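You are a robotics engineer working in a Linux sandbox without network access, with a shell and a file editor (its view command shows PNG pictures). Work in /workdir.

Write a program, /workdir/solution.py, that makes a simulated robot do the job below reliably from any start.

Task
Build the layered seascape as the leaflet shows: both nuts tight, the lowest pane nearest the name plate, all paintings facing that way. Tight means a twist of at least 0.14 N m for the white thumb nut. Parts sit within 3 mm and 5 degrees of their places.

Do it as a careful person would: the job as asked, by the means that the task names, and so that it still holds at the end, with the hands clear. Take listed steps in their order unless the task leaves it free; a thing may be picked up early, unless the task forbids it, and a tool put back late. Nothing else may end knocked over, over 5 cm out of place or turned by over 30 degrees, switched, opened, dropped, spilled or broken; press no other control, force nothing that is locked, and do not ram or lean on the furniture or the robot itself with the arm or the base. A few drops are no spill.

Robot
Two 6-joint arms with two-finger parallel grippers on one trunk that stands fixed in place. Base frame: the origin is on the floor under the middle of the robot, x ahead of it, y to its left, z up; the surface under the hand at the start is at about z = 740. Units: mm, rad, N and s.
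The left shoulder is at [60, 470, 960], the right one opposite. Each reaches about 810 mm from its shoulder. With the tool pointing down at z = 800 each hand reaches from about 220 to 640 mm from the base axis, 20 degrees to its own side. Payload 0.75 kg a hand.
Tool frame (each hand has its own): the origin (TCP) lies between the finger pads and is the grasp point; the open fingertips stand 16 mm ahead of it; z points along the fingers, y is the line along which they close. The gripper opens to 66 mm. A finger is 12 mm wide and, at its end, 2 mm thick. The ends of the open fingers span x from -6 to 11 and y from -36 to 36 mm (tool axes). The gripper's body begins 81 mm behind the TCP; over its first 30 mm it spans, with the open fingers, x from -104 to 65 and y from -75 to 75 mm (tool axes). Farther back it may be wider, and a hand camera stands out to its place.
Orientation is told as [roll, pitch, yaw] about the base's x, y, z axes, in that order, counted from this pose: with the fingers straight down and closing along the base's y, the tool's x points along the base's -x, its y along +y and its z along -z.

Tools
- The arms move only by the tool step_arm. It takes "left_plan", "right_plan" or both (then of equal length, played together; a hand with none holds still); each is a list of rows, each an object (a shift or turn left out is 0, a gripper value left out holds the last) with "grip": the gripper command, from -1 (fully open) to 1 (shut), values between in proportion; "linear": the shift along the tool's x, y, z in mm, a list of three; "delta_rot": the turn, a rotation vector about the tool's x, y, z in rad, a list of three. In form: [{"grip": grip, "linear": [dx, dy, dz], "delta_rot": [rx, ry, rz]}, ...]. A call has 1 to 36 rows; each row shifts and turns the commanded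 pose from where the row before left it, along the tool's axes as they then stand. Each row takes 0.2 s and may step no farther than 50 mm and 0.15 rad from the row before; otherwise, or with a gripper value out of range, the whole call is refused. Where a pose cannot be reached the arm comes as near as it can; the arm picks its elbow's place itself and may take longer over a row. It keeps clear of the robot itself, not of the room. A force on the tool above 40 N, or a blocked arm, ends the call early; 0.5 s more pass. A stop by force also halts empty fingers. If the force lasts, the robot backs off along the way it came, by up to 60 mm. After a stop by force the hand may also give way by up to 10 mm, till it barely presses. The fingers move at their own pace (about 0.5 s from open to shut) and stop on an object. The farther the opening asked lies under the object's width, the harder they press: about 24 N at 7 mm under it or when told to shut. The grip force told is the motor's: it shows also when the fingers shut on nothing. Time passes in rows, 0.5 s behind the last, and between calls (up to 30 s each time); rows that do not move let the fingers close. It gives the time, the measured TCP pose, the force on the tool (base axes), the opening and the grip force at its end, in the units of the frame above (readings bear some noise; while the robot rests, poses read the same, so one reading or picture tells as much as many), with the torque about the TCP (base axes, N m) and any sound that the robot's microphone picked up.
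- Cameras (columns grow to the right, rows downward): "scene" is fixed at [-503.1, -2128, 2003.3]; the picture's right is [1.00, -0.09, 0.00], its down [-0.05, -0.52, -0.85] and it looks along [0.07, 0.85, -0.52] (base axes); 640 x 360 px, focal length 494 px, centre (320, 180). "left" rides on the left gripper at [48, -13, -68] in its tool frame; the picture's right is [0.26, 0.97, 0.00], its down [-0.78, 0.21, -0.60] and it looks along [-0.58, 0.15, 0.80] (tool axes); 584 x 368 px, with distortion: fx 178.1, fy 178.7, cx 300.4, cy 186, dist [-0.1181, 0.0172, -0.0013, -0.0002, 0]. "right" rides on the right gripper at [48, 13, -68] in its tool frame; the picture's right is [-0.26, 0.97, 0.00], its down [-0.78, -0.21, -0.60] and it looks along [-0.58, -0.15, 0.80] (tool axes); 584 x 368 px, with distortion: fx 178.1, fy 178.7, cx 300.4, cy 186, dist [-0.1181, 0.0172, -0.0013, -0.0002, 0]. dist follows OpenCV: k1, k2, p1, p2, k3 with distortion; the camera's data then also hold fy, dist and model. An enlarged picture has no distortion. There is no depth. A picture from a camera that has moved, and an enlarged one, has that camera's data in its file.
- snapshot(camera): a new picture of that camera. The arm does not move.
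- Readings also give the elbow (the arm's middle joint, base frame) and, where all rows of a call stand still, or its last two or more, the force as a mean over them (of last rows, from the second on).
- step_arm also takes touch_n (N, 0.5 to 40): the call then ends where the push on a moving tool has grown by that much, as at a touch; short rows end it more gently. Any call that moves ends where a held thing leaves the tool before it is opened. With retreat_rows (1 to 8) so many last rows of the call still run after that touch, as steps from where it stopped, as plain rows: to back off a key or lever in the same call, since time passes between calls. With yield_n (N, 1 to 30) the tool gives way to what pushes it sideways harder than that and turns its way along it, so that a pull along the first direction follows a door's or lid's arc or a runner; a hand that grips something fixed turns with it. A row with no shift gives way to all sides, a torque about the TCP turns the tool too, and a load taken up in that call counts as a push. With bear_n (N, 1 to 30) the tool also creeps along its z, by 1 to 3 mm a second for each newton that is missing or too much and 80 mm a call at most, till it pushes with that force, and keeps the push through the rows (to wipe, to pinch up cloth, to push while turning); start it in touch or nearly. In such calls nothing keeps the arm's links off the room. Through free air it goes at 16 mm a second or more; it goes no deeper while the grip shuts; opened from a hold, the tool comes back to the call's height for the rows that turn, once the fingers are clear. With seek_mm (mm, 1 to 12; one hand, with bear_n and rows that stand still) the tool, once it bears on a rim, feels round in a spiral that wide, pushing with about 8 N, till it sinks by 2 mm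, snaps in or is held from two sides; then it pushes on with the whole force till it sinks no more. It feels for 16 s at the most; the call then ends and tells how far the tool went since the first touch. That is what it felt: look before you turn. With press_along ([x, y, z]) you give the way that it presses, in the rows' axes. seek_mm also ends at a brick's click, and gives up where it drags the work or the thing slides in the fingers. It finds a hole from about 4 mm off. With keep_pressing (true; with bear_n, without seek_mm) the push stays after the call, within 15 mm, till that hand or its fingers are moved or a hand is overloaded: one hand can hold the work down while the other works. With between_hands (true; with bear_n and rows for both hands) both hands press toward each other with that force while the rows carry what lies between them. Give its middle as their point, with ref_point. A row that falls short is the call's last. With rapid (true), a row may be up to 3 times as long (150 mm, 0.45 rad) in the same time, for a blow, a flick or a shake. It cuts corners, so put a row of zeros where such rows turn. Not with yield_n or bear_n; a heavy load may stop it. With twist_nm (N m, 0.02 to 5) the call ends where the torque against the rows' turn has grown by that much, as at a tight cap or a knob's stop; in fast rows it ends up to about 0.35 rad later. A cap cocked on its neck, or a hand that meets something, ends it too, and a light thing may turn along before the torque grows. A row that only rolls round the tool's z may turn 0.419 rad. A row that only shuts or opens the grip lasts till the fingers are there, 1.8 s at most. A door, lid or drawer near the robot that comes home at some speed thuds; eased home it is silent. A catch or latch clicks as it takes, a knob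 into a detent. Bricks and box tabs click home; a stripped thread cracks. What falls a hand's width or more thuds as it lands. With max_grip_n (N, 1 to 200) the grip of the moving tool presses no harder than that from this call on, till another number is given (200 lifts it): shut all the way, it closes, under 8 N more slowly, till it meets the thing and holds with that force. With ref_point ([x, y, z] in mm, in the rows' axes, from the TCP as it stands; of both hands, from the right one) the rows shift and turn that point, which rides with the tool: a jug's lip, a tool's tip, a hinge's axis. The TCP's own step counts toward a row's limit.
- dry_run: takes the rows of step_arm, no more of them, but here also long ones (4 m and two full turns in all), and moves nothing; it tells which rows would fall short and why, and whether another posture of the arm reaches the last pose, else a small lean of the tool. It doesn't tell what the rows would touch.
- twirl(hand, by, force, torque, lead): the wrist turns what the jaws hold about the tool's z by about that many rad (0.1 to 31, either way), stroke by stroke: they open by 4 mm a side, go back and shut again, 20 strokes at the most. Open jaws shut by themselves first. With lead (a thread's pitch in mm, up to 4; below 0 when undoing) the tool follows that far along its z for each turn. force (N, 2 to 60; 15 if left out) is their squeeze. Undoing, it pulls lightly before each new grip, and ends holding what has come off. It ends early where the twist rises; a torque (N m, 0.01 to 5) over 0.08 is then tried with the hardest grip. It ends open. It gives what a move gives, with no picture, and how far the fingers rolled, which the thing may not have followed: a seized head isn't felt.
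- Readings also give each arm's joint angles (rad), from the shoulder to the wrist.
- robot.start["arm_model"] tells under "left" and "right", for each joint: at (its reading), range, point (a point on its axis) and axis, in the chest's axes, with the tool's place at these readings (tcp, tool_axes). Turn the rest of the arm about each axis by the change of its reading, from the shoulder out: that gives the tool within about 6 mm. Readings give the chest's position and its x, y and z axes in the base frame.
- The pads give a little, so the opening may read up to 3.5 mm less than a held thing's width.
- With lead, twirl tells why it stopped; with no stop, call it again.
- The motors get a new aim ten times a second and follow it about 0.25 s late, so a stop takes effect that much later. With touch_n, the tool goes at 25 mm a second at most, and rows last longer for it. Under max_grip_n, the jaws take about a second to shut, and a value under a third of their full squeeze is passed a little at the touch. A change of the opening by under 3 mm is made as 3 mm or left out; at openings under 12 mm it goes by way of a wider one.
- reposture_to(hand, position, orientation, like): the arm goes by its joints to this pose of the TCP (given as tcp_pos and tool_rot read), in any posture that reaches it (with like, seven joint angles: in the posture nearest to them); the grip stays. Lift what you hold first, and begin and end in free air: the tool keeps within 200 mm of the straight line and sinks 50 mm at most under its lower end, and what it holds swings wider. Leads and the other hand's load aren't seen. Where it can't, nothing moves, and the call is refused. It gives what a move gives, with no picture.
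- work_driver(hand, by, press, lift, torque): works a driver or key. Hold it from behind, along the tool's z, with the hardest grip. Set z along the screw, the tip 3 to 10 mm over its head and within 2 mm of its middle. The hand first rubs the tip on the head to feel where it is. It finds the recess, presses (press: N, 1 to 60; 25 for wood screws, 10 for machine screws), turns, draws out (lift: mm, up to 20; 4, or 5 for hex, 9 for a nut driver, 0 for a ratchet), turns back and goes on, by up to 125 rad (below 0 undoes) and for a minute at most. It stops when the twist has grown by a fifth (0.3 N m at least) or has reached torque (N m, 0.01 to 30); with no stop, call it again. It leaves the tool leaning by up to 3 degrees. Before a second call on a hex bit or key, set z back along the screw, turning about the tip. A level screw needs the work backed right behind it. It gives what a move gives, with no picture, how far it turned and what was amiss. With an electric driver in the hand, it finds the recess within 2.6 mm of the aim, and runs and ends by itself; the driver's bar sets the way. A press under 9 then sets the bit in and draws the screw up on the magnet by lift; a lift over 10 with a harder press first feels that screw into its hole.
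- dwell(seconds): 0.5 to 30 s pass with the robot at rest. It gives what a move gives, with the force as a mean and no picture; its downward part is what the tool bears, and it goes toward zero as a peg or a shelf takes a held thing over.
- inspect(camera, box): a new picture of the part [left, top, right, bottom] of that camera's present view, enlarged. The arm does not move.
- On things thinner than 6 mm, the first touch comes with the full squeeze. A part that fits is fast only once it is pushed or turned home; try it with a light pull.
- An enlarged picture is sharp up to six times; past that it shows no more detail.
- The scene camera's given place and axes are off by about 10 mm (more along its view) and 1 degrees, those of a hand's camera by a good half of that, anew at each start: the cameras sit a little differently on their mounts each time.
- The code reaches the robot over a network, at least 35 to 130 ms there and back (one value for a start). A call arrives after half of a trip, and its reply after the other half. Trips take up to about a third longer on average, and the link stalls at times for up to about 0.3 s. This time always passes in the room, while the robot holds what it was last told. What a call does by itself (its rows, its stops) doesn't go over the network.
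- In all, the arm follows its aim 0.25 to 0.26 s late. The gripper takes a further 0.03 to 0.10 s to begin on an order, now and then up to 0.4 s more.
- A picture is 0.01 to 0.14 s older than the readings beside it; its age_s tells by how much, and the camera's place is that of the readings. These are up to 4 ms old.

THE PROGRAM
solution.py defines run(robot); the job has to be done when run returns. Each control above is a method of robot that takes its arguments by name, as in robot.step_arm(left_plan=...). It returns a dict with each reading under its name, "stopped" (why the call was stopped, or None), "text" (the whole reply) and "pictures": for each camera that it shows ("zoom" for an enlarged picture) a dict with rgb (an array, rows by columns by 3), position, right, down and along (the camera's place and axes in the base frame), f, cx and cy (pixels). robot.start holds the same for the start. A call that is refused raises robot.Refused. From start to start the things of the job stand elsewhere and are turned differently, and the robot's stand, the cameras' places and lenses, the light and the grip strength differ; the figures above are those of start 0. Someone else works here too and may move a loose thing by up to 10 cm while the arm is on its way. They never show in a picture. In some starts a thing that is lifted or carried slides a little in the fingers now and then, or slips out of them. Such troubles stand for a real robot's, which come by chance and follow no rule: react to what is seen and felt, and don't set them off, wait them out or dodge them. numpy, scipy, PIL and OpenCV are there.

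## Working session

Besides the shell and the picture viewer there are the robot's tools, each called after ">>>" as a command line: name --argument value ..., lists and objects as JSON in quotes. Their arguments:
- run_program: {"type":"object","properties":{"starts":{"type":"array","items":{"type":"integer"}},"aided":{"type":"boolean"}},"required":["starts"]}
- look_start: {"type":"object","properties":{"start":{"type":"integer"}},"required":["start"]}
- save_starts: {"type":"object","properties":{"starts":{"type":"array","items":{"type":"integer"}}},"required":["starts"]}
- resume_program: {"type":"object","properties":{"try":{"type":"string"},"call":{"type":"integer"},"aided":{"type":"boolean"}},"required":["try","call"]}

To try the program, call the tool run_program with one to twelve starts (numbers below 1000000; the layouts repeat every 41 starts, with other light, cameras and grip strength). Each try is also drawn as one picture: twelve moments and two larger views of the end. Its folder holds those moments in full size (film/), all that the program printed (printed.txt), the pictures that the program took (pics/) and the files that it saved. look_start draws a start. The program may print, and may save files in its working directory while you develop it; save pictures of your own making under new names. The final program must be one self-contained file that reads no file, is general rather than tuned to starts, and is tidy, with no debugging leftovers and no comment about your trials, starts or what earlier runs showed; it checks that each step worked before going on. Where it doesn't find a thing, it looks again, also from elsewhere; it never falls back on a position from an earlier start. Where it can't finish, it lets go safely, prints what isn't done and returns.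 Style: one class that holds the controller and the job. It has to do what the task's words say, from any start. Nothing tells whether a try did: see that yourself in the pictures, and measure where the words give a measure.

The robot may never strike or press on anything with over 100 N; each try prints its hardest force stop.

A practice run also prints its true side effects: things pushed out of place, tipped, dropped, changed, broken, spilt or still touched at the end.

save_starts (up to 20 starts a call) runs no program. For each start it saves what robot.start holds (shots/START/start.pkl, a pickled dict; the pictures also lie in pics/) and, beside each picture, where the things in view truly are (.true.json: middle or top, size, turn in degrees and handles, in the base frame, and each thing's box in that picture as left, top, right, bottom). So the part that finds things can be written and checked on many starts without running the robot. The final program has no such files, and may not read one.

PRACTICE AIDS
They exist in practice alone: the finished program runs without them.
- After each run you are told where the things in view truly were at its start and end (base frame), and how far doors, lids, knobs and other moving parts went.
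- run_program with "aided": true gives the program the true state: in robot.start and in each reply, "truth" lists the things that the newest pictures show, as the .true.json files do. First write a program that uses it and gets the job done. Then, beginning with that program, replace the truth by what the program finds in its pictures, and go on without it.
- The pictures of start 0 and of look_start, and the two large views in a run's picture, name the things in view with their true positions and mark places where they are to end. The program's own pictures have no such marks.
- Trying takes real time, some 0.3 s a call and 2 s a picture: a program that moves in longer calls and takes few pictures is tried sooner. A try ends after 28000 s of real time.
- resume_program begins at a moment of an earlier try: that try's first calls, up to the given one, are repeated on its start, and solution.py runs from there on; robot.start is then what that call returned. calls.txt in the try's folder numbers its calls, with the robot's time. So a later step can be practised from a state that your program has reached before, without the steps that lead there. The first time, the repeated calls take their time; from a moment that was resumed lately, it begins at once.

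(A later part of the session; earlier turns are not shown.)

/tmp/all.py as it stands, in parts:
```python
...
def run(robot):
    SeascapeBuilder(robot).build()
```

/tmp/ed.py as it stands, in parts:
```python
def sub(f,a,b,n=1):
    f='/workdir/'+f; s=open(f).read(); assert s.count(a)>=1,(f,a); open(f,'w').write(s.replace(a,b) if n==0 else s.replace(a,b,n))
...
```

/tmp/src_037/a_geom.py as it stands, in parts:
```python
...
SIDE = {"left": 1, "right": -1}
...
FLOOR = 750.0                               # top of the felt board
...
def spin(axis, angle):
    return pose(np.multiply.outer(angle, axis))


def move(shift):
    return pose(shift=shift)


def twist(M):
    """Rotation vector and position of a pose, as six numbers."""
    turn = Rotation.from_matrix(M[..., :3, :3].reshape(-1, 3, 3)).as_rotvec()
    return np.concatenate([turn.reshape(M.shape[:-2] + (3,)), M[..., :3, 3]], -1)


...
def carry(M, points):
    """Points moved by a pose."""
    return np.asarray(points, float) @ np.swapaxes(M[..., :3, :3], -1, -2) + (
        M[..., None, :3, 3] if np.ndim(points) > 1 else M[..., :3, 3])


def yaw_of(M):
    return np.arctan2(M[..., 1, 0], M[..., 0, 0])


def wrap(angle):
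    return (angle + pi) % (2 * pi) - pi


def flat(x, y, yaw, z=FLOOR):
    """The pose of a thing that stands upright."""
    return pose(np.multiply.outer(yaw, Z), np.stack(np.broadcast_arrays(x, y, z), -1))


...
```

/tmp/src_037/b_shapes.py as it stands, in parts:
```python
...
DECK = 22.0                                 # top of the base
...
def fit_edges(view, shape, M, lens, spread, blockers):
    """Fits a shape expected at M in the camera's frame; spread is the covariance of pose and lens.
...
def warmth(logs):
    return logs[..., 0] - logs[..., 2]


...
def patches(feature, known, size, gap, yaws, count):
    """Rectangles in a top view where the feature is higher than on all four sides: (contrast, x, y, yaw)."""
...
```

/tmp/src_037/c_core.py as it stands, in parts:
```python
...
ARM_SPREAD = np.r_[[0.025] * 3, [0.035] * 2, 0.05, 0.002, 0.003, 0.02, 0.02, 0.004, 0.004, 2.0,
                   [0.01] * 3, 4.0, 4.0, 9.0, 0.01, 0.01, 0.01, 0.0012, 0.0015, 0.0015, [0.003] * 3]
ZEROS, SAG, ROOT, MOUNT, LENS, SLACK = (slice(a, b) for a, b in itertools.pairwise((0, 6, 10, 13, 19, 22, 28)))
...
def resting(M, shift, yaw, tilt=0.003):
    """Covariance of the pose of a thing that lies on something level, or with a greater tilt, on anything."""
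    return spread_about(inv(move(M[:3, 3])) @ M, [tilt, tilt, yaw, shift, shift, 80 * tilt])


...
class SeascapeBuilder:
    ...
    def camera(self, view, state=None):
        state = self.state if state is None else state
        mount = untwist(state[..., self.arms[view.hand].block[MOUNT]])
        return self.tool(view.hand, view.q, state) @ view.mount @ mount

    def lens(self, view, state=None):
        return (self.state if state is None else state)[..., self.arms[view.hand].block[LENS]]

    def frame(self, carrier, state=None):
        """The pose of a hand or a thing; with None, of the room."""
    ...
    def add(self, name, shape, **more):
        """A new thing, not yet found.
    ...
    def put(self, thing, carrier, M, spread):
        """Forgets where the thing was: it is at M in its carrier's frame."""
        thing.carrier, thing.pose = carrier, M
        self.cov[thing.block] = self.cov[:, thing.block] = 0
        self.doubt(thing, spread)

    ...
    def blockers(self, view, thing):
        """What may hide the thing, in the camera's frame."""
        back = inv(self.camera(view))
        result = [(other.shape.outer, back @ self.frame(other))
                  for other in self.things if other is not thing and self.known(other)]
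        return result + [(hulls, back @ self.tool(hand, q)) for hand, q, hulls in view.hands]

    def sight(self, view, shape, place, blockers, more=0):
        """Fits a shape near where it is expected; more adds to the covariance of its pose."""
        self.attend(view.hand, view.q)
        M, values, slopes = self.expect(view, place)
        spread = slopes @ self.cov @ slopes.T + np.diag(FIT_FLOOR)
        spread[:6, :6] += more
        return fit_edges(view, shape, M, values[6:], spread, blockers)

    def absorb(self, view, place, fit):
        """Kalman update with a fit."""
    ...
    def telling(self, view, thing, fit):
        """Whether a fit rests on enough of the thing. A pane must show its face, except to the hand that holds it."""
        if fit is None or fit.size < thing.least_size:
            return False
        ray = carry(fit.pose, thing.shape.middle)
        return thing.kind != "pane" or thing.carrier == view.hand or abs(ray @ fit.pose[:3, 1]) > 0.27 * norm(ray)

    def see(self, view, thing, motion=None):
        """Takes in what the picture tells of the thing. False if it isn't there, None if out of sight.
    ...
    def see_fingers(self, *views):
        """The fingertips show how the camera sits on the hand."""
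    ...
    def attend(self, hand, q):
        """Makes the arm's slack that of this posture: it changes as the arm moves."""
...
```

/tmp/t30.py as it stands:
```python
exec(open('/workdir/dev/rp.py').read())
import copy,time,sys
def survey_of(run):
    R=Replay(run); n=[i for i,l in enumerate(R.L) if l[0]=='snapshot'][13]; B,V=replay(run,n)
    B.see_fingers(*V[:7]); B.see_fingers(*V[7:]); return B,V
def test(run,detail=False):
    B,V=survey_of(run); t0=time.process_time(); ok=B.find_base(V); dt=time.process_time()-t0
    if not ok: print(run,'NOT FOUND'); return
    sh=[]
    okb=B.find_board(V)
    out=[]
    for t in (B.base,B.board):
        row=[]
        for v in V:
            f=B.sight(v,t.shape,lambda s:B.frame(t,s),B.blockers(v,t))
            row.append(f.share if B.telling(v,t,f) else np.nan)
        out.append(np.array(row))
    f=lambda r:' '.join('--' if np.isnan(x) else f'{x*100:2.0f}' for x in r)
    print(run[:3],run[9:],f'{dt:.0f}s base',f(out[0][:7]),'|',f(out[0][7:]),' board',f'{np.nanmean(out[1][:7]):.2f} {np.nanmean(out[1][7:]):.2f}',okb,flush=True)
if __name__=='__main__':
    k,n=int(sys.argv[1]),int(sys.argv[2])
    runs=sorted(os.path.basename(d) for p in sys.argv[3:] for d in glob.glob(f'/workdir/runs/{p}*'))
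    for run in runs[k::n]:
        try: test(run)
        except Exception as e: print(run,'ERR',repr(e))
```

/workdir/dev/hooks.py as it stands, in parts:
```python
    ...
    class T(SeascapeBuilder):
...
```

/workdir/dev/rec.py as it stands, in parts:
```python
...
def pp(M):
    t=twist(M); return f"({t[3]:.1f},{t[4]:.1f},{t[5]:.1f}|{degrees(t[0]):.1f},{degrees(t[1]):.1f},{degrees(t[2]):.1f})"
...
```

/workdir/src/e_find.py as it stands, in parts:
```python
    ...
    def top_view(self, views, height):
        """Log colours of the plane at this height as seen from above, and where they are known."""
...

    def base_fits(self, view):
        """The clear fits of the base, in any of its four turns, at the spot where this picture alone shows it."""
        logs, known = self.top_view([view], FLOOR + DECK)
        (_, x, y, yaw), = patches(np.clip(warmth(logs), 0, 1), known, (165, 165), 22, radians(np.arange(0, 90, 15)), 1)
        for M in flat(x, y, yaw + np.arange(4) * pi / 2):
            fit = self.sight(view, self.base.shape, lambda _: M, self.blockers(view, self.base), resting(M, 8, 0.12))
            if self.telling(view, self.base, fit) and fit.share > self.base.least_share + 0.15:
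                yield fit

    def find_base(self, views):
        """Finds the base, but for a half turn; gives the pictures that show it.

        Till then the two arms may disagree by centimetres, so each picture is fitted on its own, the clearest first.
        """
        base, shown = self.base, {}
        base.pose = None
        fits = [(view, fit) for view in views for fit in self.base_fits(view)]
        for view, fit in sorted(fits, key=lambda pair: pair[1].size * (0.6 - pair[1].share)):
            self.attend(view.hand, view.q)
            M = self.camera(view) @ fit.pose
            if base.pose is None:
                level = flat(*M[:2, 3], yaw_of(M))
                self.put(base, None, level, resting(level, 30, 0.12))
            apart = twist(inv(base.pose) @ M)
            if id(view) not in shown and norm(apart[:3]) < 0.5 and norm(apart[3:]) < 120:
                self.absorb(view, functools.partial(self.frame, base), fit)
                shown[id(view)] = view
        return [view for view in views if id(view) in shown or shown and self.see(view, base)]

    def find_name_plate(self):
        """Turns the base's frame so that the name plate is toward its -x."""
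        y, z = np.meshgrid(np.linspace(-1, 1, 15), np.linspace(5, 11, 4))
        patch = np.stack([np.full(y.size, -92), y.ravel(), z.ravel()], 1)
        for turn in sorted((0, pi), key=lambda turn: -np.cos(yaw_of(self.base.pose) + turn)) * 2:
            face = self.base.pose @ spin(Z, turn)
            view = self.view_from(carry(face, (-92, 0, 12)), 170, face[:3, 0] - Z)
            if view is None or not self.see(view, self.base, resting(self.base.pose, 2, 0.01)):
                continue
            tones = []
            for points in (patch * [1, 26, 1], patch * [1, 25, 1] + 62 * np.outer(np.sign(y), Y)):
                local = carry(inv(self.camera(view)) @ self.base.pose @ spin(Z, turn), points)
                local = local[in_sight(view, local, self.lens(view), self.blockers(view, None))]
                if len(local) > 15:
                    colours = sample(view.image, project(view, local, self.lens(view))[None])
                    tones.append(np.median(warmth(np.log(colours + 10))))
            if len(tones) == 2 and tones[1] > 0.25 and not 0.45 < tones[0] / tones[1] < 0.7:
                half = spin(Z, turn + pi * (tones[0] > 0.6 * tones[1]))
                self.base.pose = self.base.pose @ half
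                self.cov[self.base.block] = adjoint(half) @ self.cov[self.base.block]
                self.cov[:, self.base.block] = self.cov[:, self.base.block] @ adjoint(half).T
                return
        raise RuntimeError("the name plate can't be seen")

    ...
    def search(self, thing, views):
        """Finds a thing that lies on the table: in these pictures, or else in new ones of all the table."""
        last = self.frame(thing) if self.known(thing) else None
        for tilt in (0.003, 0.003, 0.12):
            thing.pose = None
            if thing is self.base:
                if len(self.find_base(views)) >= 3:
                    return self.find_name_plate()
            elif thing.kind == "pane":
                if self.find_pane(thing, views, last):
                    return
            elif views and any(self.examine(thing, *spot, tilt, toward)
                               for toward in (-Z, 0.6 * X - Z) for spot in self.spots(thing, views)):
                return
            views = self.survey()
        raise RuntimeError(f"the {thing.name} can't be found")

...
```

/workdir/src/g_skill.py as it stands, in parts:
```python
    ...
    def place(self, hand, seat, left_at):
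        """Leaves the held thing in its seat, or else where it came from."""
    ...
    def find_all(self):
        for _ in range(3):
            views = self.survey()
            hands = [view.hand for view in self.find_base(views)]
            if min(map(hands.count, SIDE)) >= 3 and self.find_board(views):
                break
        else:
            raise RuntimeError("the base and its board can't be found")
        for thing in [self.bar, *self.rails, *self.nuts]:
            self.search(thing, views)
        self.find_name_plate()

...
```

```bash
cd /workdir && python3 - <<'EOF'
exec(open('/tmp/ed.py').read())
s=open('src/e_find.py').read()
a=s.index('    def base_fits(self, view):'); b=s.index('    def find_name_plate(self):')
new='''    def base_fits(self, view):
        """The clear fits of the base, in any of its four turns, at the spot where this picture alone shows it."""
        base, fits = self.base, []
        base.pose = None
        logs, known = self.top_view([view], FLOOR + DECK)
        (_, x, y, yaw), = patches(np.clip(warmth(logs), 0, 1), known, (165, 165), 22, radians(np.arange(0, 90, 15)), 1)
        for M in flat(x, y, yaw + np.arange(4) * pi / 2):
            base.pose = M
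            fits.append(self.sight(view, base.shape, lambda _: M, self.blockers(view, base), resting(M, 8, 0.12)))
        return [fit for fit in fits if self.telling(view, base, fit) and fit.share > base.least_share + 0.1]

    def find_base(self, views):
        """Finds the base, but for a half turn; gives the pictures that show it.

        Till then the two arms may disagree by centimetres, so each picture is fitted on its own, the clearest first.
        """
        base, used = self.base, set()
        fits = [(view, fit) for view in views for fit in self.base_fits(view)]
        base.pose = None
        for view, fit in sorted(fits, key=lambda pair: pair[1].size * (0.6 - pair[1].share)):
            self.attend(view.hand, view.q)
            M = self.camera(view) @ fit.pose
            if not used:
                level = flat(*M[:2, 3], yaw_of(M))
                self.put(base, None, level, resting(level, 30, 0.12))
            apart = twist(inv(base.pose) @ M)
            if id(view) not in used and norm(apart[:3]) < 0.5 and norm(apart[3:]) < 120:
                self.absorb(view, functools.partial(self.frame, base), fit)
                used.add(id(view))
        return [view for view in views if used and (id(view) in used or self.see(view, base))]

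'''
open('src/e_find.py','w').write(s[:a]+new+s[b:])
s=open('/tmp/t30.py').read()
s=s.replace("B.see_fingers(*V[:7])","rng=np.random.default_rng(int(run[-3:])+SEED)\n    for arm in B.arms.values(): B.state[arm.block[ZEROS]]+=rng.normal(0,1,6)*ARM_SPREAD[ZEROS]*NOISE\n    B.see_fingers(*V[:7])").replace("import copy,time,sys","import copy,time,sys\nNOISE=float(os.environ.get('NOISE',0)); SEED=int(os.environ.get('SEED',0))")
s=s.replace("f'{dt:.0f}s base'","f'{dt:.0f}s',len(ok),'base'")
open('/tmp/t30.py','w').write(s)
EOF
export OMP_NUM_THREADS=1 NOISE=1; (timeout 570 python3 /tmp/t30.py 0 2 037 035 031 > /tmp/o0.txt 2>&1 &  timeout 570 python3 /tmp/t30.py 1 2 037 035 031 > /tmp/o1.txt 2>&1; wait); sort /tmp/o0.txt /tmp/o1.txt
```

```text
031 330 10s 10 base 66 30 84 68 31 67 58 | 93 93 90 93 89 -- 93  board 0.59 0.83 True
031 332 10s 14 base 94 83 87 79 86 91 91 | 93 92 88 87 90 93 92  board 0.79 0.81 True
031 333 10s 11 base -- 90 91 89 88 93 96 | 95 92 92 91 93 93 89  board 0.86 0.84 True
031 338 11s 13 base 90 83 87 86 85 90 88 | -- 87 88 88 91 93 91  board 0.76 0.83 True
031 346 10s 14 base 93 94 93 92 90 90 92 | 93 89 93 82 93 89 85  board 0.86 0.86 True
031 347 10s 13 base 89 87 84 88 83 86 90 | 90 92 88 92 90 -- 93  board 0.73 0.83 True
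031 352 11s 12 base 90 80 86 80 90 -- 88 | 93 87 84 94 92 -- 92  board 0.75 0.87 True
031 355 11s 13 base 92 91 90 92 91 95 94 | 92 93 90 94 87 -- 94  board 0.80 0.86 True
031 357 11s 14 base 94 93 90 94 92 94 95 | 94 94 92 95 89 95 95  board 0.86 0.89 True
031 365 12s 8 base 92 90 92 83 91 -- 89 | 78 51 77 72 69 -- 64  board 0.82 0.77 True
031 366 11s 13 base 94 93 91 94 92 96 96 | 92 85 86 86 88 -- 90  board 0.85 0.76 True
031 367 11s 7 base 93 86 90 88 89 94 91 | 94 92 94 93 94 94 91  board 0.83 0.88 True
035 371 10s 13 base 91 84 87 84 91 95 93 | 94 92 90 94 92 -- 93  board 0.78 0.86 True
035 373 11s 13 base 89 81 85 73 83 86 86 | -- 92 90 91 92 92 95  board 0.75 0.85 True
035 374 11s 13 base -- 85 87 83 86 91 95 | 92 92 90 90 93 91 86  board 0.81 0.82 True
035 379 11s 13 base 96 87 91 89 87 94 90 | -- 89 91 91 92 92 90  board 0.83 0.83 True
035 381 11s 13 base 95 86 88 83 91 93 91 | -- 85 87 87 90 84 81  board 0.82 0.75 True
035 395 11s 13 base -- 86 89 82 87 92 97 | 95 92 92 90 92 95 92  board 0.80 0.88 True
035 404 10s 13 base -- 86 90 90 85 93 93 | 96 90 91 92 92 94 90  board 0.83 0.83 True
035 406 11s 13 base 91 90 93 82 92 -- 88 | 92 92 95 91 94 86 92  board 0.83 0.90 True
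035 407 11s 13 base 93 92 89 91 91 90 94 | 89 90 85 90 88 -- 89  board 0.78 0.75 True
035 408 11s 9 base -- 41 70 62 58 90 83 | 92 91 92 93 94 94 89  board 0.58 0.82 True
035 410 10s 10 base 88 82 88 77 87 88 85 | -- 92 90 89 91 89 84  board 0.72 0.88 True
035 434 10s 12 base 90 75 83 76 85 -- 87 | 94 88 84 93 92 -- 93  board 0.71 0.86 True
037 474 10s 14 base 89 88 88 81 83 92 89 | 97 92 91 95 91 90 95  board 0.73 0.86 True
037 475 10s 12 base 92 86 89 88 92 -- 93 | 91 85 81 92 91 -- 90  board 0.81 0.88 True
037 476 10s 13 base 87 83 83 83 79 -- 90 | 95 93 92 94 91 94 95  board 0.73 0.85 True
037 477 11s 12 base -- 87 90 87 86 94 95 | -- 93 91 91 93 91 94  board 0.85 0.83 True
037 478 10s 10 base 93 89 90 93 92 93 95 | 68 47 45 63 48 70 78  board 0.80 0.43 True
037 479 11s 13 base 91 88 92 88 90 91 93 | 92 -- 92 94 93 87 87  board 0.83 0.87 True
037 480 11s 14 base 95 93 92 94 92 94 95 | 90 90 86 91 83 92 91  board 0.87 0.78 True
037 481 12s 13 base 95 93 90 92 94 83 95 | 91 84 89 91 87 -- 93  board 0.84 0.84 True
037 482 11s 12 base 94 88 92 92 92 -- 94 | 93 93 94 93 93 -- 95  board 0.85 0.88 True
037 483 10s 14 base 95 89 86 86 86 92 90 | 92 91 92 92 94 94 92  board 0.81 0.89 True
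037 484 10s 13 base 91 89 85 87 84 -- 91 | 94 91 90 93 88 93 95  board 0.74 0.85 True
037 485 11s 13 base 95 87 90 93 92 -- 94 | 93 90 88 94 92 95 92  board 0.85 0.85 True
```

```bash
cd /workdir && cat > /tmp/t31.py <<'EOF'
import sys
src=open('/tmp/t30.py').read().split("if __name__")[0]; exec(src)
for run in sys.argv[1:]:
    B,V=survey_of(run); print(run,[np.degrees(B.state[a.block[ZEROS]]).round(1) for a in B.arms.values()])
    for i,v in enumerate(V):
        F=B.base_fits(v)
        print(' ',i,v.hand[0],' '.join(f'{f.share:.2f}/{f.size:.0f}/{f.surprise:.1f} {pp(B.camera(v)@f.pose)}' for f in F[:2]),len(F))
    ab=B.absorb
    def f(view,place,fit):
        b=inv(B.camera(view))@place(B.state); ab(view,place,fit); a=inv(B.camera(view))@place(B.state)
        print('   absorb',[id(v) for v in V].index(id(view)),f'{fit.share:.2f}','before',pp(inv(fit.pose)@b),'after',pp(inv(fit.pose)@a))
    B.absorb=f; B.find_base(V)
EOF
export OMP_NUM_THREADS=1 NOISE=1; python3 /tmp/t31.py 031_start330 > /tmp/o0.txt & python3 /tmp/t31.py 037_start478 >/tmp/o1.txt; wait; cat /tmp/o0.txt /tmp/o1.txt
```

```text
031_start330 [array([2. , 1.2, 1.2, 0.7, 1.7, 1.8]), array([-1. ,  0.7,  1.1,  1.1, -0.7, -0. ])]
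  0 l  0
  1 l  0
  2 l  0
  3 l 0.76/142/3.2 (454.4,42.2,731.9|0.9,5.2,177.6) 0.72/144/2.8 (454.5,42.6,733.9|-2.4,0.3,-2.5) 2
  4 l  0
  5 l  0
  6 l  0
  7 r 0.70/83/1.1 (475.2,9.0,757.4|-0.8,-1.1,89.8) 0.93/87/2.6 (481.3,30.1,743.8|-2.3,1.9,179.2) 2
  8 r  0
  9 r 0.90/177/1.7 (482.6,41.8,741.4|-0.1,-1.1,0.0) 0.90/177/1.7 (482.6,41.8,741.4|1.7,-0.1,-180.0) 2
  10 r 0.93/123/2.7 (484.1,39.1,737.2|-0.1,-0.4,-0.3) 0.93/123/2.7 (484.1,39.1,737.2|-0.7,0.2,179.7) 2
  11 r 0.89/196/1.6 (480.1,40.7,738.2|-0.2,-0.6,0.1) 0.89/196/1.6 (480.1,40.7,738.2|0.9,-0.3,-179.9) 2
  12 r  0
  13 r 0.93/153/3.5 (485.0,33.6,734.0|-0.7,-0.5,-0.4) 1
   absorb 11 0.89 before (0.1,-0.0,11.8|0.2,0.6,0.0) after (0.0,-0.0,-0.0|-0.0,0.0,-0.0)
   absorb 9 0.90 before (-2.1,0.4,-1.7|-0.2,0.5,0.1) after (0.0,0.0,-0.5|-0.0,0.1,-0.0)
   absorb 13 0.93 before (0.4,1.8,-0.2|0.1,-0.1,0.0) after (-0.5,1.5,-0.8|0.0,-0.1,-0.0)
   absorb 10 0.93 before (0.5,-0.4,-1.2|-0.3,-0.3,-0.3) after (1.4,0.1,-1.3|-0.3,-0.4,-0.2)
   absorb 3 0.72 before (21.3,-2.4,16.1|2.4,-0.4,2.3) after (0.0,0.7,0.1|1.1,0.6,0.0)
   absorb 0 0.66 before (3.0,-7.1,13.5|-2.0,-0.2,0.7) after (-0.1,0.2,0.1|-0.0,0.0,0.0)
   absorb 2 0.80 before (0.5,9.2,0.6|0.9,0.8,0.4) after (0.1,0.1,0.0|-0.0,0.0,0.0)
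   absorb 5 0.65 before (-2.7,4.8,-2.5|0.3,0.1,-0.0) after (-0.0,0.0,0.0|0.0,0.0,-0.0)
   absorb 7 0.93 before (0.3,0.4,1.0|0.0,-0.0,0.0) after (0.0,0.0,0.0|-0.0,0.0,0.0)
   absorb 8 0.93 before (0.9,-0.2,-0.1|0.0,0.0,-0.1) after (0.0,0.0,-0.0|-0.0,0.0,0.0)
037_start478 [array([ 2. ,  2.3,  0. ,  3.1, -2.1, -4.1]), array([-1. ,  1.9,  0.9,  0.5,  4.5,  0.1])]
  0 l  0
  1 l  0
  2 l  0
  3 l 0.92/136/3.5 (432.8,-59.1,733.4|-2.4,2.5,-6.5) 0.92/136/3.5 (432.8,-59.1,733.4|3.7,3.7,173.4) 2
  4 l  0
  5 l  0
  6 l  0
  7 r  0
  8 r  0
  9 r  0
  10 r 0.85/145/4.0 (446.7,-55.8,714.7|5.6,2.1,175.5) 1
  11 r  0
  12 r  0
  13 r 0.73/179/4.4 (451.7,-31.5,739.2|-0.5,3.3,-8.2) 1
   absorb 3 0.92 before (-0.7,-0.7,16.6|2.5,-2.3,-0.1) after (-0.5,-0.0,-0.6|0.3,0.5,-0.1)
   absorb 13 0.73 before (-5.2,-12.7,10.3|0.6,-3.3,0.5) after (-0.3,0.6,-0.9|0.0,0.1,0.1)
   absorb 0 0.93 before (16.5,12.3,-3.1|0.6,-0.0,0.1) after (-0.1,0.3,0.1|0.0,0.0,-0.0)
   absorb 1 0.89 before (-2.9,-1.0,0.2|-0.3,0.3,-0.1) after (-0.0,0.0,0.0|-0.0,-0.0,-0.0)
   absorb 2 0.90 before (0.8,0.2,0.8|0.0,0.0,0.0) after (0.0,-0.0,0.0|0.0,0.0,-0.0)
   absorb 4 0.93 before (0.2,-1.2,0.7|-0.1,0.0,-0.0) after (0.0,-0.0,0.0|0.0,0.0,0.0)
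   absorb 5 0.93 before (0.4,0.6,-0.4|0.1,-0.1,0.0) after (0.0,-0.0,-0.0|0.0,-0.0,-0.0)
   absorb 6 0.95 before (1.3,0.7,-0.9|0.2,-0.2,0.0) after (0.0,-0.0,-0.0|0.0,-0.0,-0.0)
   absorb 7 0.64 before (4.3,0.0,7.6|0.4,-1.2,-0.4) after (-0.1,-0.0,-0.1|0.0,0.0,-0.0)
   absorb 12 0.68 before (-5.1,7.3,6.0|0.8,0.1,-0.1) after (0.0,-0.0,0.1|-0.0,0.0,-0.0)
```

```bash
cd /workdir && cat > /tmp/t32.py <<'EOF'
import sys
src=open('/tmp/t30.py').read().split("if __name__")[0]; exec(src)
k,n=int(sys.argv[1]),int(sys.argv[2])
runs=sorted(os.path.basename(d) for p in sys.argv[3:] for d in glob.glob(f'/workdir/runs/{p}*'))[k::n]
tot={}
for run in runs:
    NOISE=0; B,V=survey_of(run); B.find_base(V); T=[]
    for v in V:
        f=B.sight(v,B.base.shape,lambda s:B.frame(B.base,s),B.blockers(v,B.base)); T.append(f if B.telling(v,B.base,f) and f.share>.7 else None)
    NOISE=1; B,V=survey_of(run); base=B.base; res={}
    for v,t in zip(V,T):
        if t is None: continue
        base.pose=None; logs,known=B.top_view([v],FLOOR+DECK)
        (_,x,y,yaw),=patches(np.clip(warmth(logs),0,1),known,(165,165),22,radians(np.arange(0,90,15)),1)
        W=B.camera(v)@t.pose; Ms=flat(x,y,yaw+np.arange(4)*pi/2); M=min(Ms,key=lambda M:abs(wrap(yaw_of(M)-yaw_of(W))))
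        base.pose=M; bl=B.blockers(v,base); Mc=inv(B.camera(v))@M
        d=twist(inv(Mc)@t.pose); ray=-inv(Mc)[:3,3]; ray/=norm(ray); along=d[3:]@ray
        res.setdefault('err',[]).append(np.r_[degrees(d[:3]),norm(d[3:]-along*ray),along])
        def own(tilt,yw,xy,dep,times=1):
            S=np.zeros((9,9)); S[:6,:6]=np.diag([tilt,tilt,yw,xy,xy,xy])**2; S[3:6,3:6]+=np.outer(ray,ray)*dep**2
            i=B.arms[v.hand].block[LENS]; S[6:,6:]=B.cov[np.ix_(i,i)]; P=Mc; f=None
            for _ in range(times):
                g=fit_edges(v,base.shape,P,B.lens(v),S,bl)
                if g is None: break
                f=g; P=f.pose
            return f
        def A(times):
            P=M; f=None
            for _ in range(times):
                g=B.sight(v,base.shape,lambda _:P,bl,resting(M,8,.12))
                if g is None: break
                f=g; P=B.camera(v)@f.pose
            return f
        for name,fn in dict(A=lambda:A(1),A2=lambda:A(2),B=lambda:own(.05,.1,8,20),B2=lambda:own(.05,.1,8,20,2),B3=lambda:own(.05,.1,8,20,3),C2=lambda:own(.04,.07,5,15,2)).items():
            f=fn(); good=f is not None and f.share>t.share-.04; bad=f is not None and not good and f.share>.7
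            res.setdefault(name,[]).append((good,bad))
    for a,b in res.items(): tot.setdefault(a,[]).extend(b)
e=np.array(tot.pop('err')); print('err p50',np.percentile(abs(e),50,0),'p80',np.percentile(abs(e),80,0),'p95',np.percentile(abs(e),95,0))
print({a:(np.mean(b,0).round(2).tolist()) for a,b in tot.items()},len(e))
EOF
export OMP_NUM_THREADS=1; (timeout 570 python3 /tmp/t32.py 0 2 037 031 > /tmp/o0.txt 2>&1 &  timeout 570 python3 /tmp/t32.py 1 2 037 031 > /tmp/o1.txt 2>&1; wait); cat /tmp/o0.txt /tmp/o1.txt
```

```text
err p50 [ 1.57  1.91 12.41 22.65 29.18] p80 [  3.04   4.25  29.52 292.75 138.03] p95 [  4.69   6.82  39.17 349.06 295.88]
{'A': [0.31, 0.04], 'A2': [0.39, 0.01], 'B': [0.31, 0.02], 'B2': [0.39, 0.01], 'B3': [0.42, 0.01], 'C2': [0.34, 0.01]} 159
err p50 [ 1.51  2.09  8.41 20.24 24.37] p80 [  2.91   3.56  28.97 296.27 140.67] p95 [  4.93   5.69  40.96 350.34 277.44]
{'A': [0.36, 0.06], 'A2': [0.46, 0.02], 'B': [0.4, 0.03], 'B2': [0.49, 0.0], 'B3': [0.52, 0.0], 'C2': [0.43, 0.0]} 156
```

```bash
cd /workdir && python3 - <<'EOF'
exec(open('/tmp/ed.py').read())
s=open('src/e_find.py').read()
a=s.index('    def base_fits(self, view):'); b=s.index('    def find_name_plate(self):')
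new='''    def clearest(self, tries):
        """The picture and fit that show the base best, if clearly; each try is a picture and a pose to start from."""
        base, former, best = self.base, self.base.pose, Record(merit=0, view=None, fit=None)
        for view, M in tries:
            for _ in range(2):
                base.pose = M
                fit = self.sight(view, base.shape, lambda _: M, self.blockers(view, base), resting(M, 8, 0.12))
                if not self.telling(view, base, fit):
                    break
                merit, M = np.sqrt(fit.size) * (fit.share - base.least_share - 0.15), self.camera(view) @ fit.pose
                if merit > best.merit:
                    best = Record(merit=merit, view=view, fit=fit)
        base.pose = former
        return best.view, best.fit

    def find_base(self, views):
        """Finds the base, but for a half turn; gives the hand of each picture that shows it.

        Till then the arms may disagree by centimetres, so each one's first picture is sought all round the place.
        """
        def take_in(view, fit):
            if fit is not None:
                self.attend(view.hand, view.q)
                self.absorb(view, functools.partial(self.frame, base), fit)
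                shown.append(view)

        base, shown, tries = self.base, [], []
        base.pose = None
        for view in views:
            logs, known = self.top_view([view], FLOOR + DECK)
            spots = patches(np.clip(warmth(logs), 0, 1), known, (165, 165), 22, radians(np.arange(0, 90, 15)), 1)
            tries += [(view, flat(x, y, yaw + turn * pi / 2)) for _, x, y, yaw in spots for turn in range(4)]
        view, fit = self.clearest(tries)
        if fit is None:
            return []
        M = self.camera(view) @ fit.pose
        self.put(base, None, flat(*M[:2, 3], yaw_of(M)), resting(M, 30, 0.12))
        take_in(view, fit)
        for hand in sorted(SIDE, key=lambda hand: hand != shown[0].hand):
            own = [view for view in views if view.hand == hand]
            if hand != shown[0].hand:
                starts = move(35 * carry(spin(Z, np.arange(6) * pi / 3), X)) @ base.pose
                take_in(*self.clearest(itertools.product(own, [base.pose, *starts])))
            for view in own:
                if not any(view is other for other in shown):
                    take_in(*self.clearest([(view, base.pose)]))
        return [view.hand for view in shown]

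'''
open('src/e_find.py','w').write(s[:a]+new+s[b:])
sub('src/g_skill.py','''[view.hand for view in self.find_base(views)]''','''self.find_base(views)''')
EOF
export OMP_NUM_THREADS=1 NOISE=1; (timeout 570 python3 /tmp/t30.py 0 2 037 035 031 > /tmp/o0.txt 2>&1 &  timeout 570 python3 /tmp/t30.py 1 2 037 035 031 > /tmp/o1.txt 2>&1; wait); sort /tmp/o0.txt /tmp/o1.txt
```

```text
031 330 28s 13 base 94 86 90 86 94 94 94 | 93 93 90 93 89 -- 93  board 0.84 0.83 True
031 332 27s 14 base 94 83 87 79 87 92 92 | 91 91 87 86 90 92 90  board 0.79 0.81 True
031 333 25s 13 base -- 90 91 89 88 93 96 | 85 92 92 91 93 93 89  board 0.86 0.84 True
031 338 28s 13 base 90 83 87 86 85 90 88 | -- 88 87 88 91 92 91  board 0.76 0.83 True
031 346 28s 14 base 92 94 93 92 90 90 92 | 93 89 93 82 93 89 85  board 0.86 0.86 True
031 347 29s 13 base 89 87 84 88 83 87 90 | 90 92 88 92 90 -- 93  board 0.73 0.83 True
031 352 30s 12 base 90 80 86 80 90 -- 88 | 93 87 84 93 92 -- 92  board 0.75 0.87 True
031 355 29s 13 base 91 91 89 91 91 95 94 | 92 93 90 94 87 -- 94  board 0.80 0.85 True
031 357 32s 14 base 94 93 90 94 92 94 95 | 94 94 92 94 89 95 95  board 0.86 0.90 True
031 365 31s 12 base 92 90 92 82 92 -- 88 | 91 92 94 89 92 -- 90  board 0.82 0.87 True
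031 366 32s 13 base 94 93 91 94 92 96 96 | 92 85 86 86 88 -- 90  board 0.85 0.76 True
031 367 31s 14 base 93 86 90 88 89 94 92 | 95 92 94 94 94 95 91  board 0.83 0.88 True
035 371 36s 13 base 90 84 87 84 91 95 93 | 93 92 90 93 92 -- 93  board 0.78 0.85 True
035 373 37s 12 base 89 81 85 73 83 86 86 | -- 92 89 91 92 92 95  board 0.74 0.85 True
035 374 38s 13 base -- 85 87 83 86 91 95 | 92 92 90 90 93 91 85  board 0.81 0.81 True
035 379 36s 13 base 97 87 91 89 87 95 91 | -- 90 91 91 92 94 95  board 0.83 0.84 True
035 381 33s 13 base 95 87 88 83 91 93 91 | -- 85 87 87 90 84 82  board 0.82 0.76 True
035 395 38s 13 base -- 86 89 82 86 92 97 | 95 92 92 90 92 95 92  board 0.80 0.88 True
035 404 34s 13 base -- 86 90 90 85 94 93 | 95 90 91 92 92 94 90  board 0.83 0.83 True
035 406 43s 13 base 90 90 93 83 92 -- 88 | 93 92 95 91 94 86 92  board 0.83 0.90 True
035 407 41s 13 base 93 92 89 91 91 90 94 | 89 90 85 89 88 -- 90  board 0.78 0.75 True
035 408 38s 13 base -- 84 90 83 87 93 92 | 93 91 92 93 94 94 89  board 0.80 0.84 True
035 410 38s 13 base 87 82 87 77 86 88 85 | -- 93 92 90 92 93 93  board 0.72 0.88 True
035 434 37s 12 base 90 75 84 76 85 -- 86 | 94 88 84 93 92 -- 93  board 0.71 0.86 True
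037 474 39s 14 base 89 88 88 81 83 92 89 | 97 92 91 95 91 90 95  board 0.73 0.86 True
037 475 41s 12 base 92 86 89 88 92 -- 93 | 91 85 81 92 92 -- 90  board 0.81 0.88 True
037 476 37s 13 base 87 83 83 83 79 -- 89 | 95 93 92 94 91 94 94  board 0.73 0.85 True
```

```bash
cd /workdir && python3 - <<'EOF'
s=open('src/e_find.py').read()
a=s.index('    def clearest(self, tries):'); b=s.index('    def find_name_plate(self):')
new='''    def base_spots(self, views):
        """Each picture with the poses at which it alone shows something like the base."""
        for view in views:
            logs, known = self.top_view([view], FLOOR + DECK)
            for _, x, y, yaw in patches(np.clip(warmth(logs), 0, 1), known, (165, 165), 22, np.arange(6) * pi / 12, 1):
                yield from ((view, M) for M in flat(x, y, yaw + np.arange(4) * pi / 2))

    def clearest(self, tries):
        """A picture and a clear fit of the base in it, if any; each try is a picture and a pose to start from."""
        base, former, best = self.base, self.base.pose, (0, None)
        for view, M in tries:
            for _ in range(2):
                base.pose = M
                fit = self.sight(view, base.shape, lambda _: M, self.blockers(view, base), resting(M, 8, 0.12))
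                base.pose = former
                if self.telling(view, base, fit):
                    merit, M = np.sqrt(fit.size) * (fit.share - base.least_share - 0.15), self.camera(view) @ fit.pose
                    best = (merit, (view, fit)) if merit > best[0] else best
            if best[0] > 1.2:
                break
        return best[1]

    def find_base(self, views):
        """Finds the base, but for a half turn; gives the hand of each picture that shows it.

        Till then the arms may disagree by centimetres, so a hand's first picture of it is searched all round.
        """
        base, hands = self.base, []
        base.pose, tries = None, self.base_spots(views)
        while found := self.clearest(tries):
            view, fit = found
            self.attend(view.hand, view.q)
            if not hands:
                M = self.camera(view) @ fit.pose
                self.put(base, None, flat(*M[:2, 3], yaw_of(M)), resting(M, 30, 0.12))
            self.absorb(view, functools.partial(self.frame, base), fit)
            hands.append(view.hand)
            views = sorted((other for other in views if other is not view), key=lambda other: other.hand not in hands)
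            around = move(35 * carry(spin(Z, np.arange(6) * pi / 3), X)) @ base.pose
            tries = [(view, base.pose) for view in views]
            tries += [(view, M) for view in views if view.hand not in hands for M in around]
        return hands

'''
open('src/e_find.py','w').write(s[:a]+new+s[b:])
EOF
python3 --version; awk 'length>120 {print FILENAME": "FNR}' src/*.py
export OMP_NUM_THREADS=1 NOISE=1 SEED=7; (timeout 570 python3 /tmp/t30.py 0 2 037 035 031 > /tmp/o0.txt 2>&1 &  timeout 570 python3 /tmp/t30.py 1 2 037 035 031 > /tmp/o1.txt 2>&1; wait); sort /tmp/o0.txt /tmp/o1.txt
```

```text
Python 3.13.15
031 330 9s 13 base 94 86 90 85 93 94 94 | 93 93 90 93 89 -- 93  board 0.84 0.83 True
031 332 16s 14 base 93 83 86 79 86 92 91 | 93 91 88 87 90 93 91  board 0.78 0.81 True
031 333 8s 13 base -- 90 91 89 87 93 96 | 94 92 91 91 92 93 89  board 0.86 0.84 True
031 338 11s 13 base 90 83 87 86 85 90 88 | -- 87 87 88 91 93 91  board 0.76 0.83 True
031 346 9s 14 base 92 94 93 91 89 89 92 | 93 87 92 81 92 89 84  board 0.86 0.86 True
031 347 7s 13 base 89 87 83 88 83 87 90 | 90 92 88 92 89 -- 93  board 0.73 0.82 True
031 352 13s 12 base 90 80 86 79 90 -- 89 | 93 87 84 93 92 -- 91  board 0.75 0.87 True
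031 355 9s 13 base 92 91 90 91 91 95 94 | 92 93 90 94 87 -- 94  board 0.80 0.86 True
031 357 8s 14 base 94 93 90 94 92 94 95 | 94 94 92 94 89 95 96  board 0.86 0.89 True
031 365 7s 12 base 92 91 93 84 92 -- 90 | 91 92 95 90 94 -- 92  board 0.82 0.88 True
031 366 19s 13 base 94 93 91 94 92 96 96 | 93 85 86 86 88 -- 90  board 0.85 0.76 True
031 367 10s 14 base 93 86 91 88 89 94 92 | 95 92 94 94 94 95 91  board 0.83 0.88 True
035 371 22s 13 base 90 84 87 84 91 95 93 | 93 92 90 93 91 -- 92  board 0.78 0.85 True
035 373 19s 12 base 89 81 85 73 83 86 87 | -- 92 90 91 92 92 95  board 0.75 0.85 True
035 374 8s 13 base -- 85 87 83 86 91 95 | 92 92 90 91 93 92 86  board 0.81 0.81 True
035 379 8s 13 base 97 87 91 89 87 95 91 | -- 90 91 91 92 94 95  board 0.83 0.84 True
035 381 9s 13 base 95 87 88 83 91 93 91 | -- 85 87 87 90 84 82  board 0.81 0.76 True
035 395 17s 13 base -- 86 89 82 86 92 97 | 95 92 92 90 92 95 92  board 0.80 0.87 True
035 404 7s 13 base -- 86 90 90 85 94 93 | 95 91 91 92 92 94 90  board 0.83 0.83 True
035 406 10s 13 base 91 90 93 83 92 -- 88 | 93 92 95 91 94 86 92  board 0.83 0.90 True
035 407 7s 13 base 93 92 89 91 91 90 94 | 89 90 85 89 88 -- 90  board 0.79 0.75 True
035 408 15s 13 base -- 84 90 83 87 93 92 | 93 91 92 93 94 94 89  board 0.80 0.85 True
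035 410 14s 13 base 87 82 88 77 87 88 85 | -- 93 92 90 92 93 93  board 0.73 0.88 True
035 434 21s 12 base 90 75 83 76 85 -- 87 | 94 88 84 92 92 -- 93  board 0.71 0.86 True
037 474 12s 14 base 89 88 88 81 83 92 89 | 97 92 91 95 91 90 95  board 0.73 0.86 True
037 475 9s 12 base 92 86 89 88 92 -- 93 | 91 85 81 92 91 -- 90  board 0.81 0.88 True
037 476 35s 13 base 87 83 83 83 79 -- 89 | 95 93 92 94 91 94 95  board 0.73 0.85 True
037 477 6s 12 base -- 87 90 86 86 94 95 | -- 93 91 91 93 91 94  board 0.84 0.84 True
037 478 8s 14 base 93 89 90 93 92 93 95 | 93 94 93 94 89 95 94  board 0.80 0.87 True
037 479 5s 13 base 91 88 92 87 90 91 93 | 92 -- 92 94 94 87 87  board 0.83 0.87 True
037 480 6s 14 base 95 93 92 94 92 94 95 | 90 90 86 91 83 92 91  board 0.87 0.78 True
037 481 7s 13 base 95 93 89 92 94 83 95 | 90 84 89 91 87 -- 93  board 0.84 0.83 True
037 482 7s 12 base 94 88 92 92 92 -- 94 | 93 93 94 93 93 -- 95  board 0.85 0.89 True
037 483 5s 14 base 94 89 86 86 86 93 90 | 92 90 92 92 94 94 92  board 0.81 0.89 True
037 484 7s 13 base 91 90 85 87 84 -- 91 | 94 91 90 93 88 93 95  board 0.73 0.85 True
037 485 8s 13 base 95 87 90 93 92 -- 94 | 93 90 88 93 91 95 92  board 0.85 0.85 True
```

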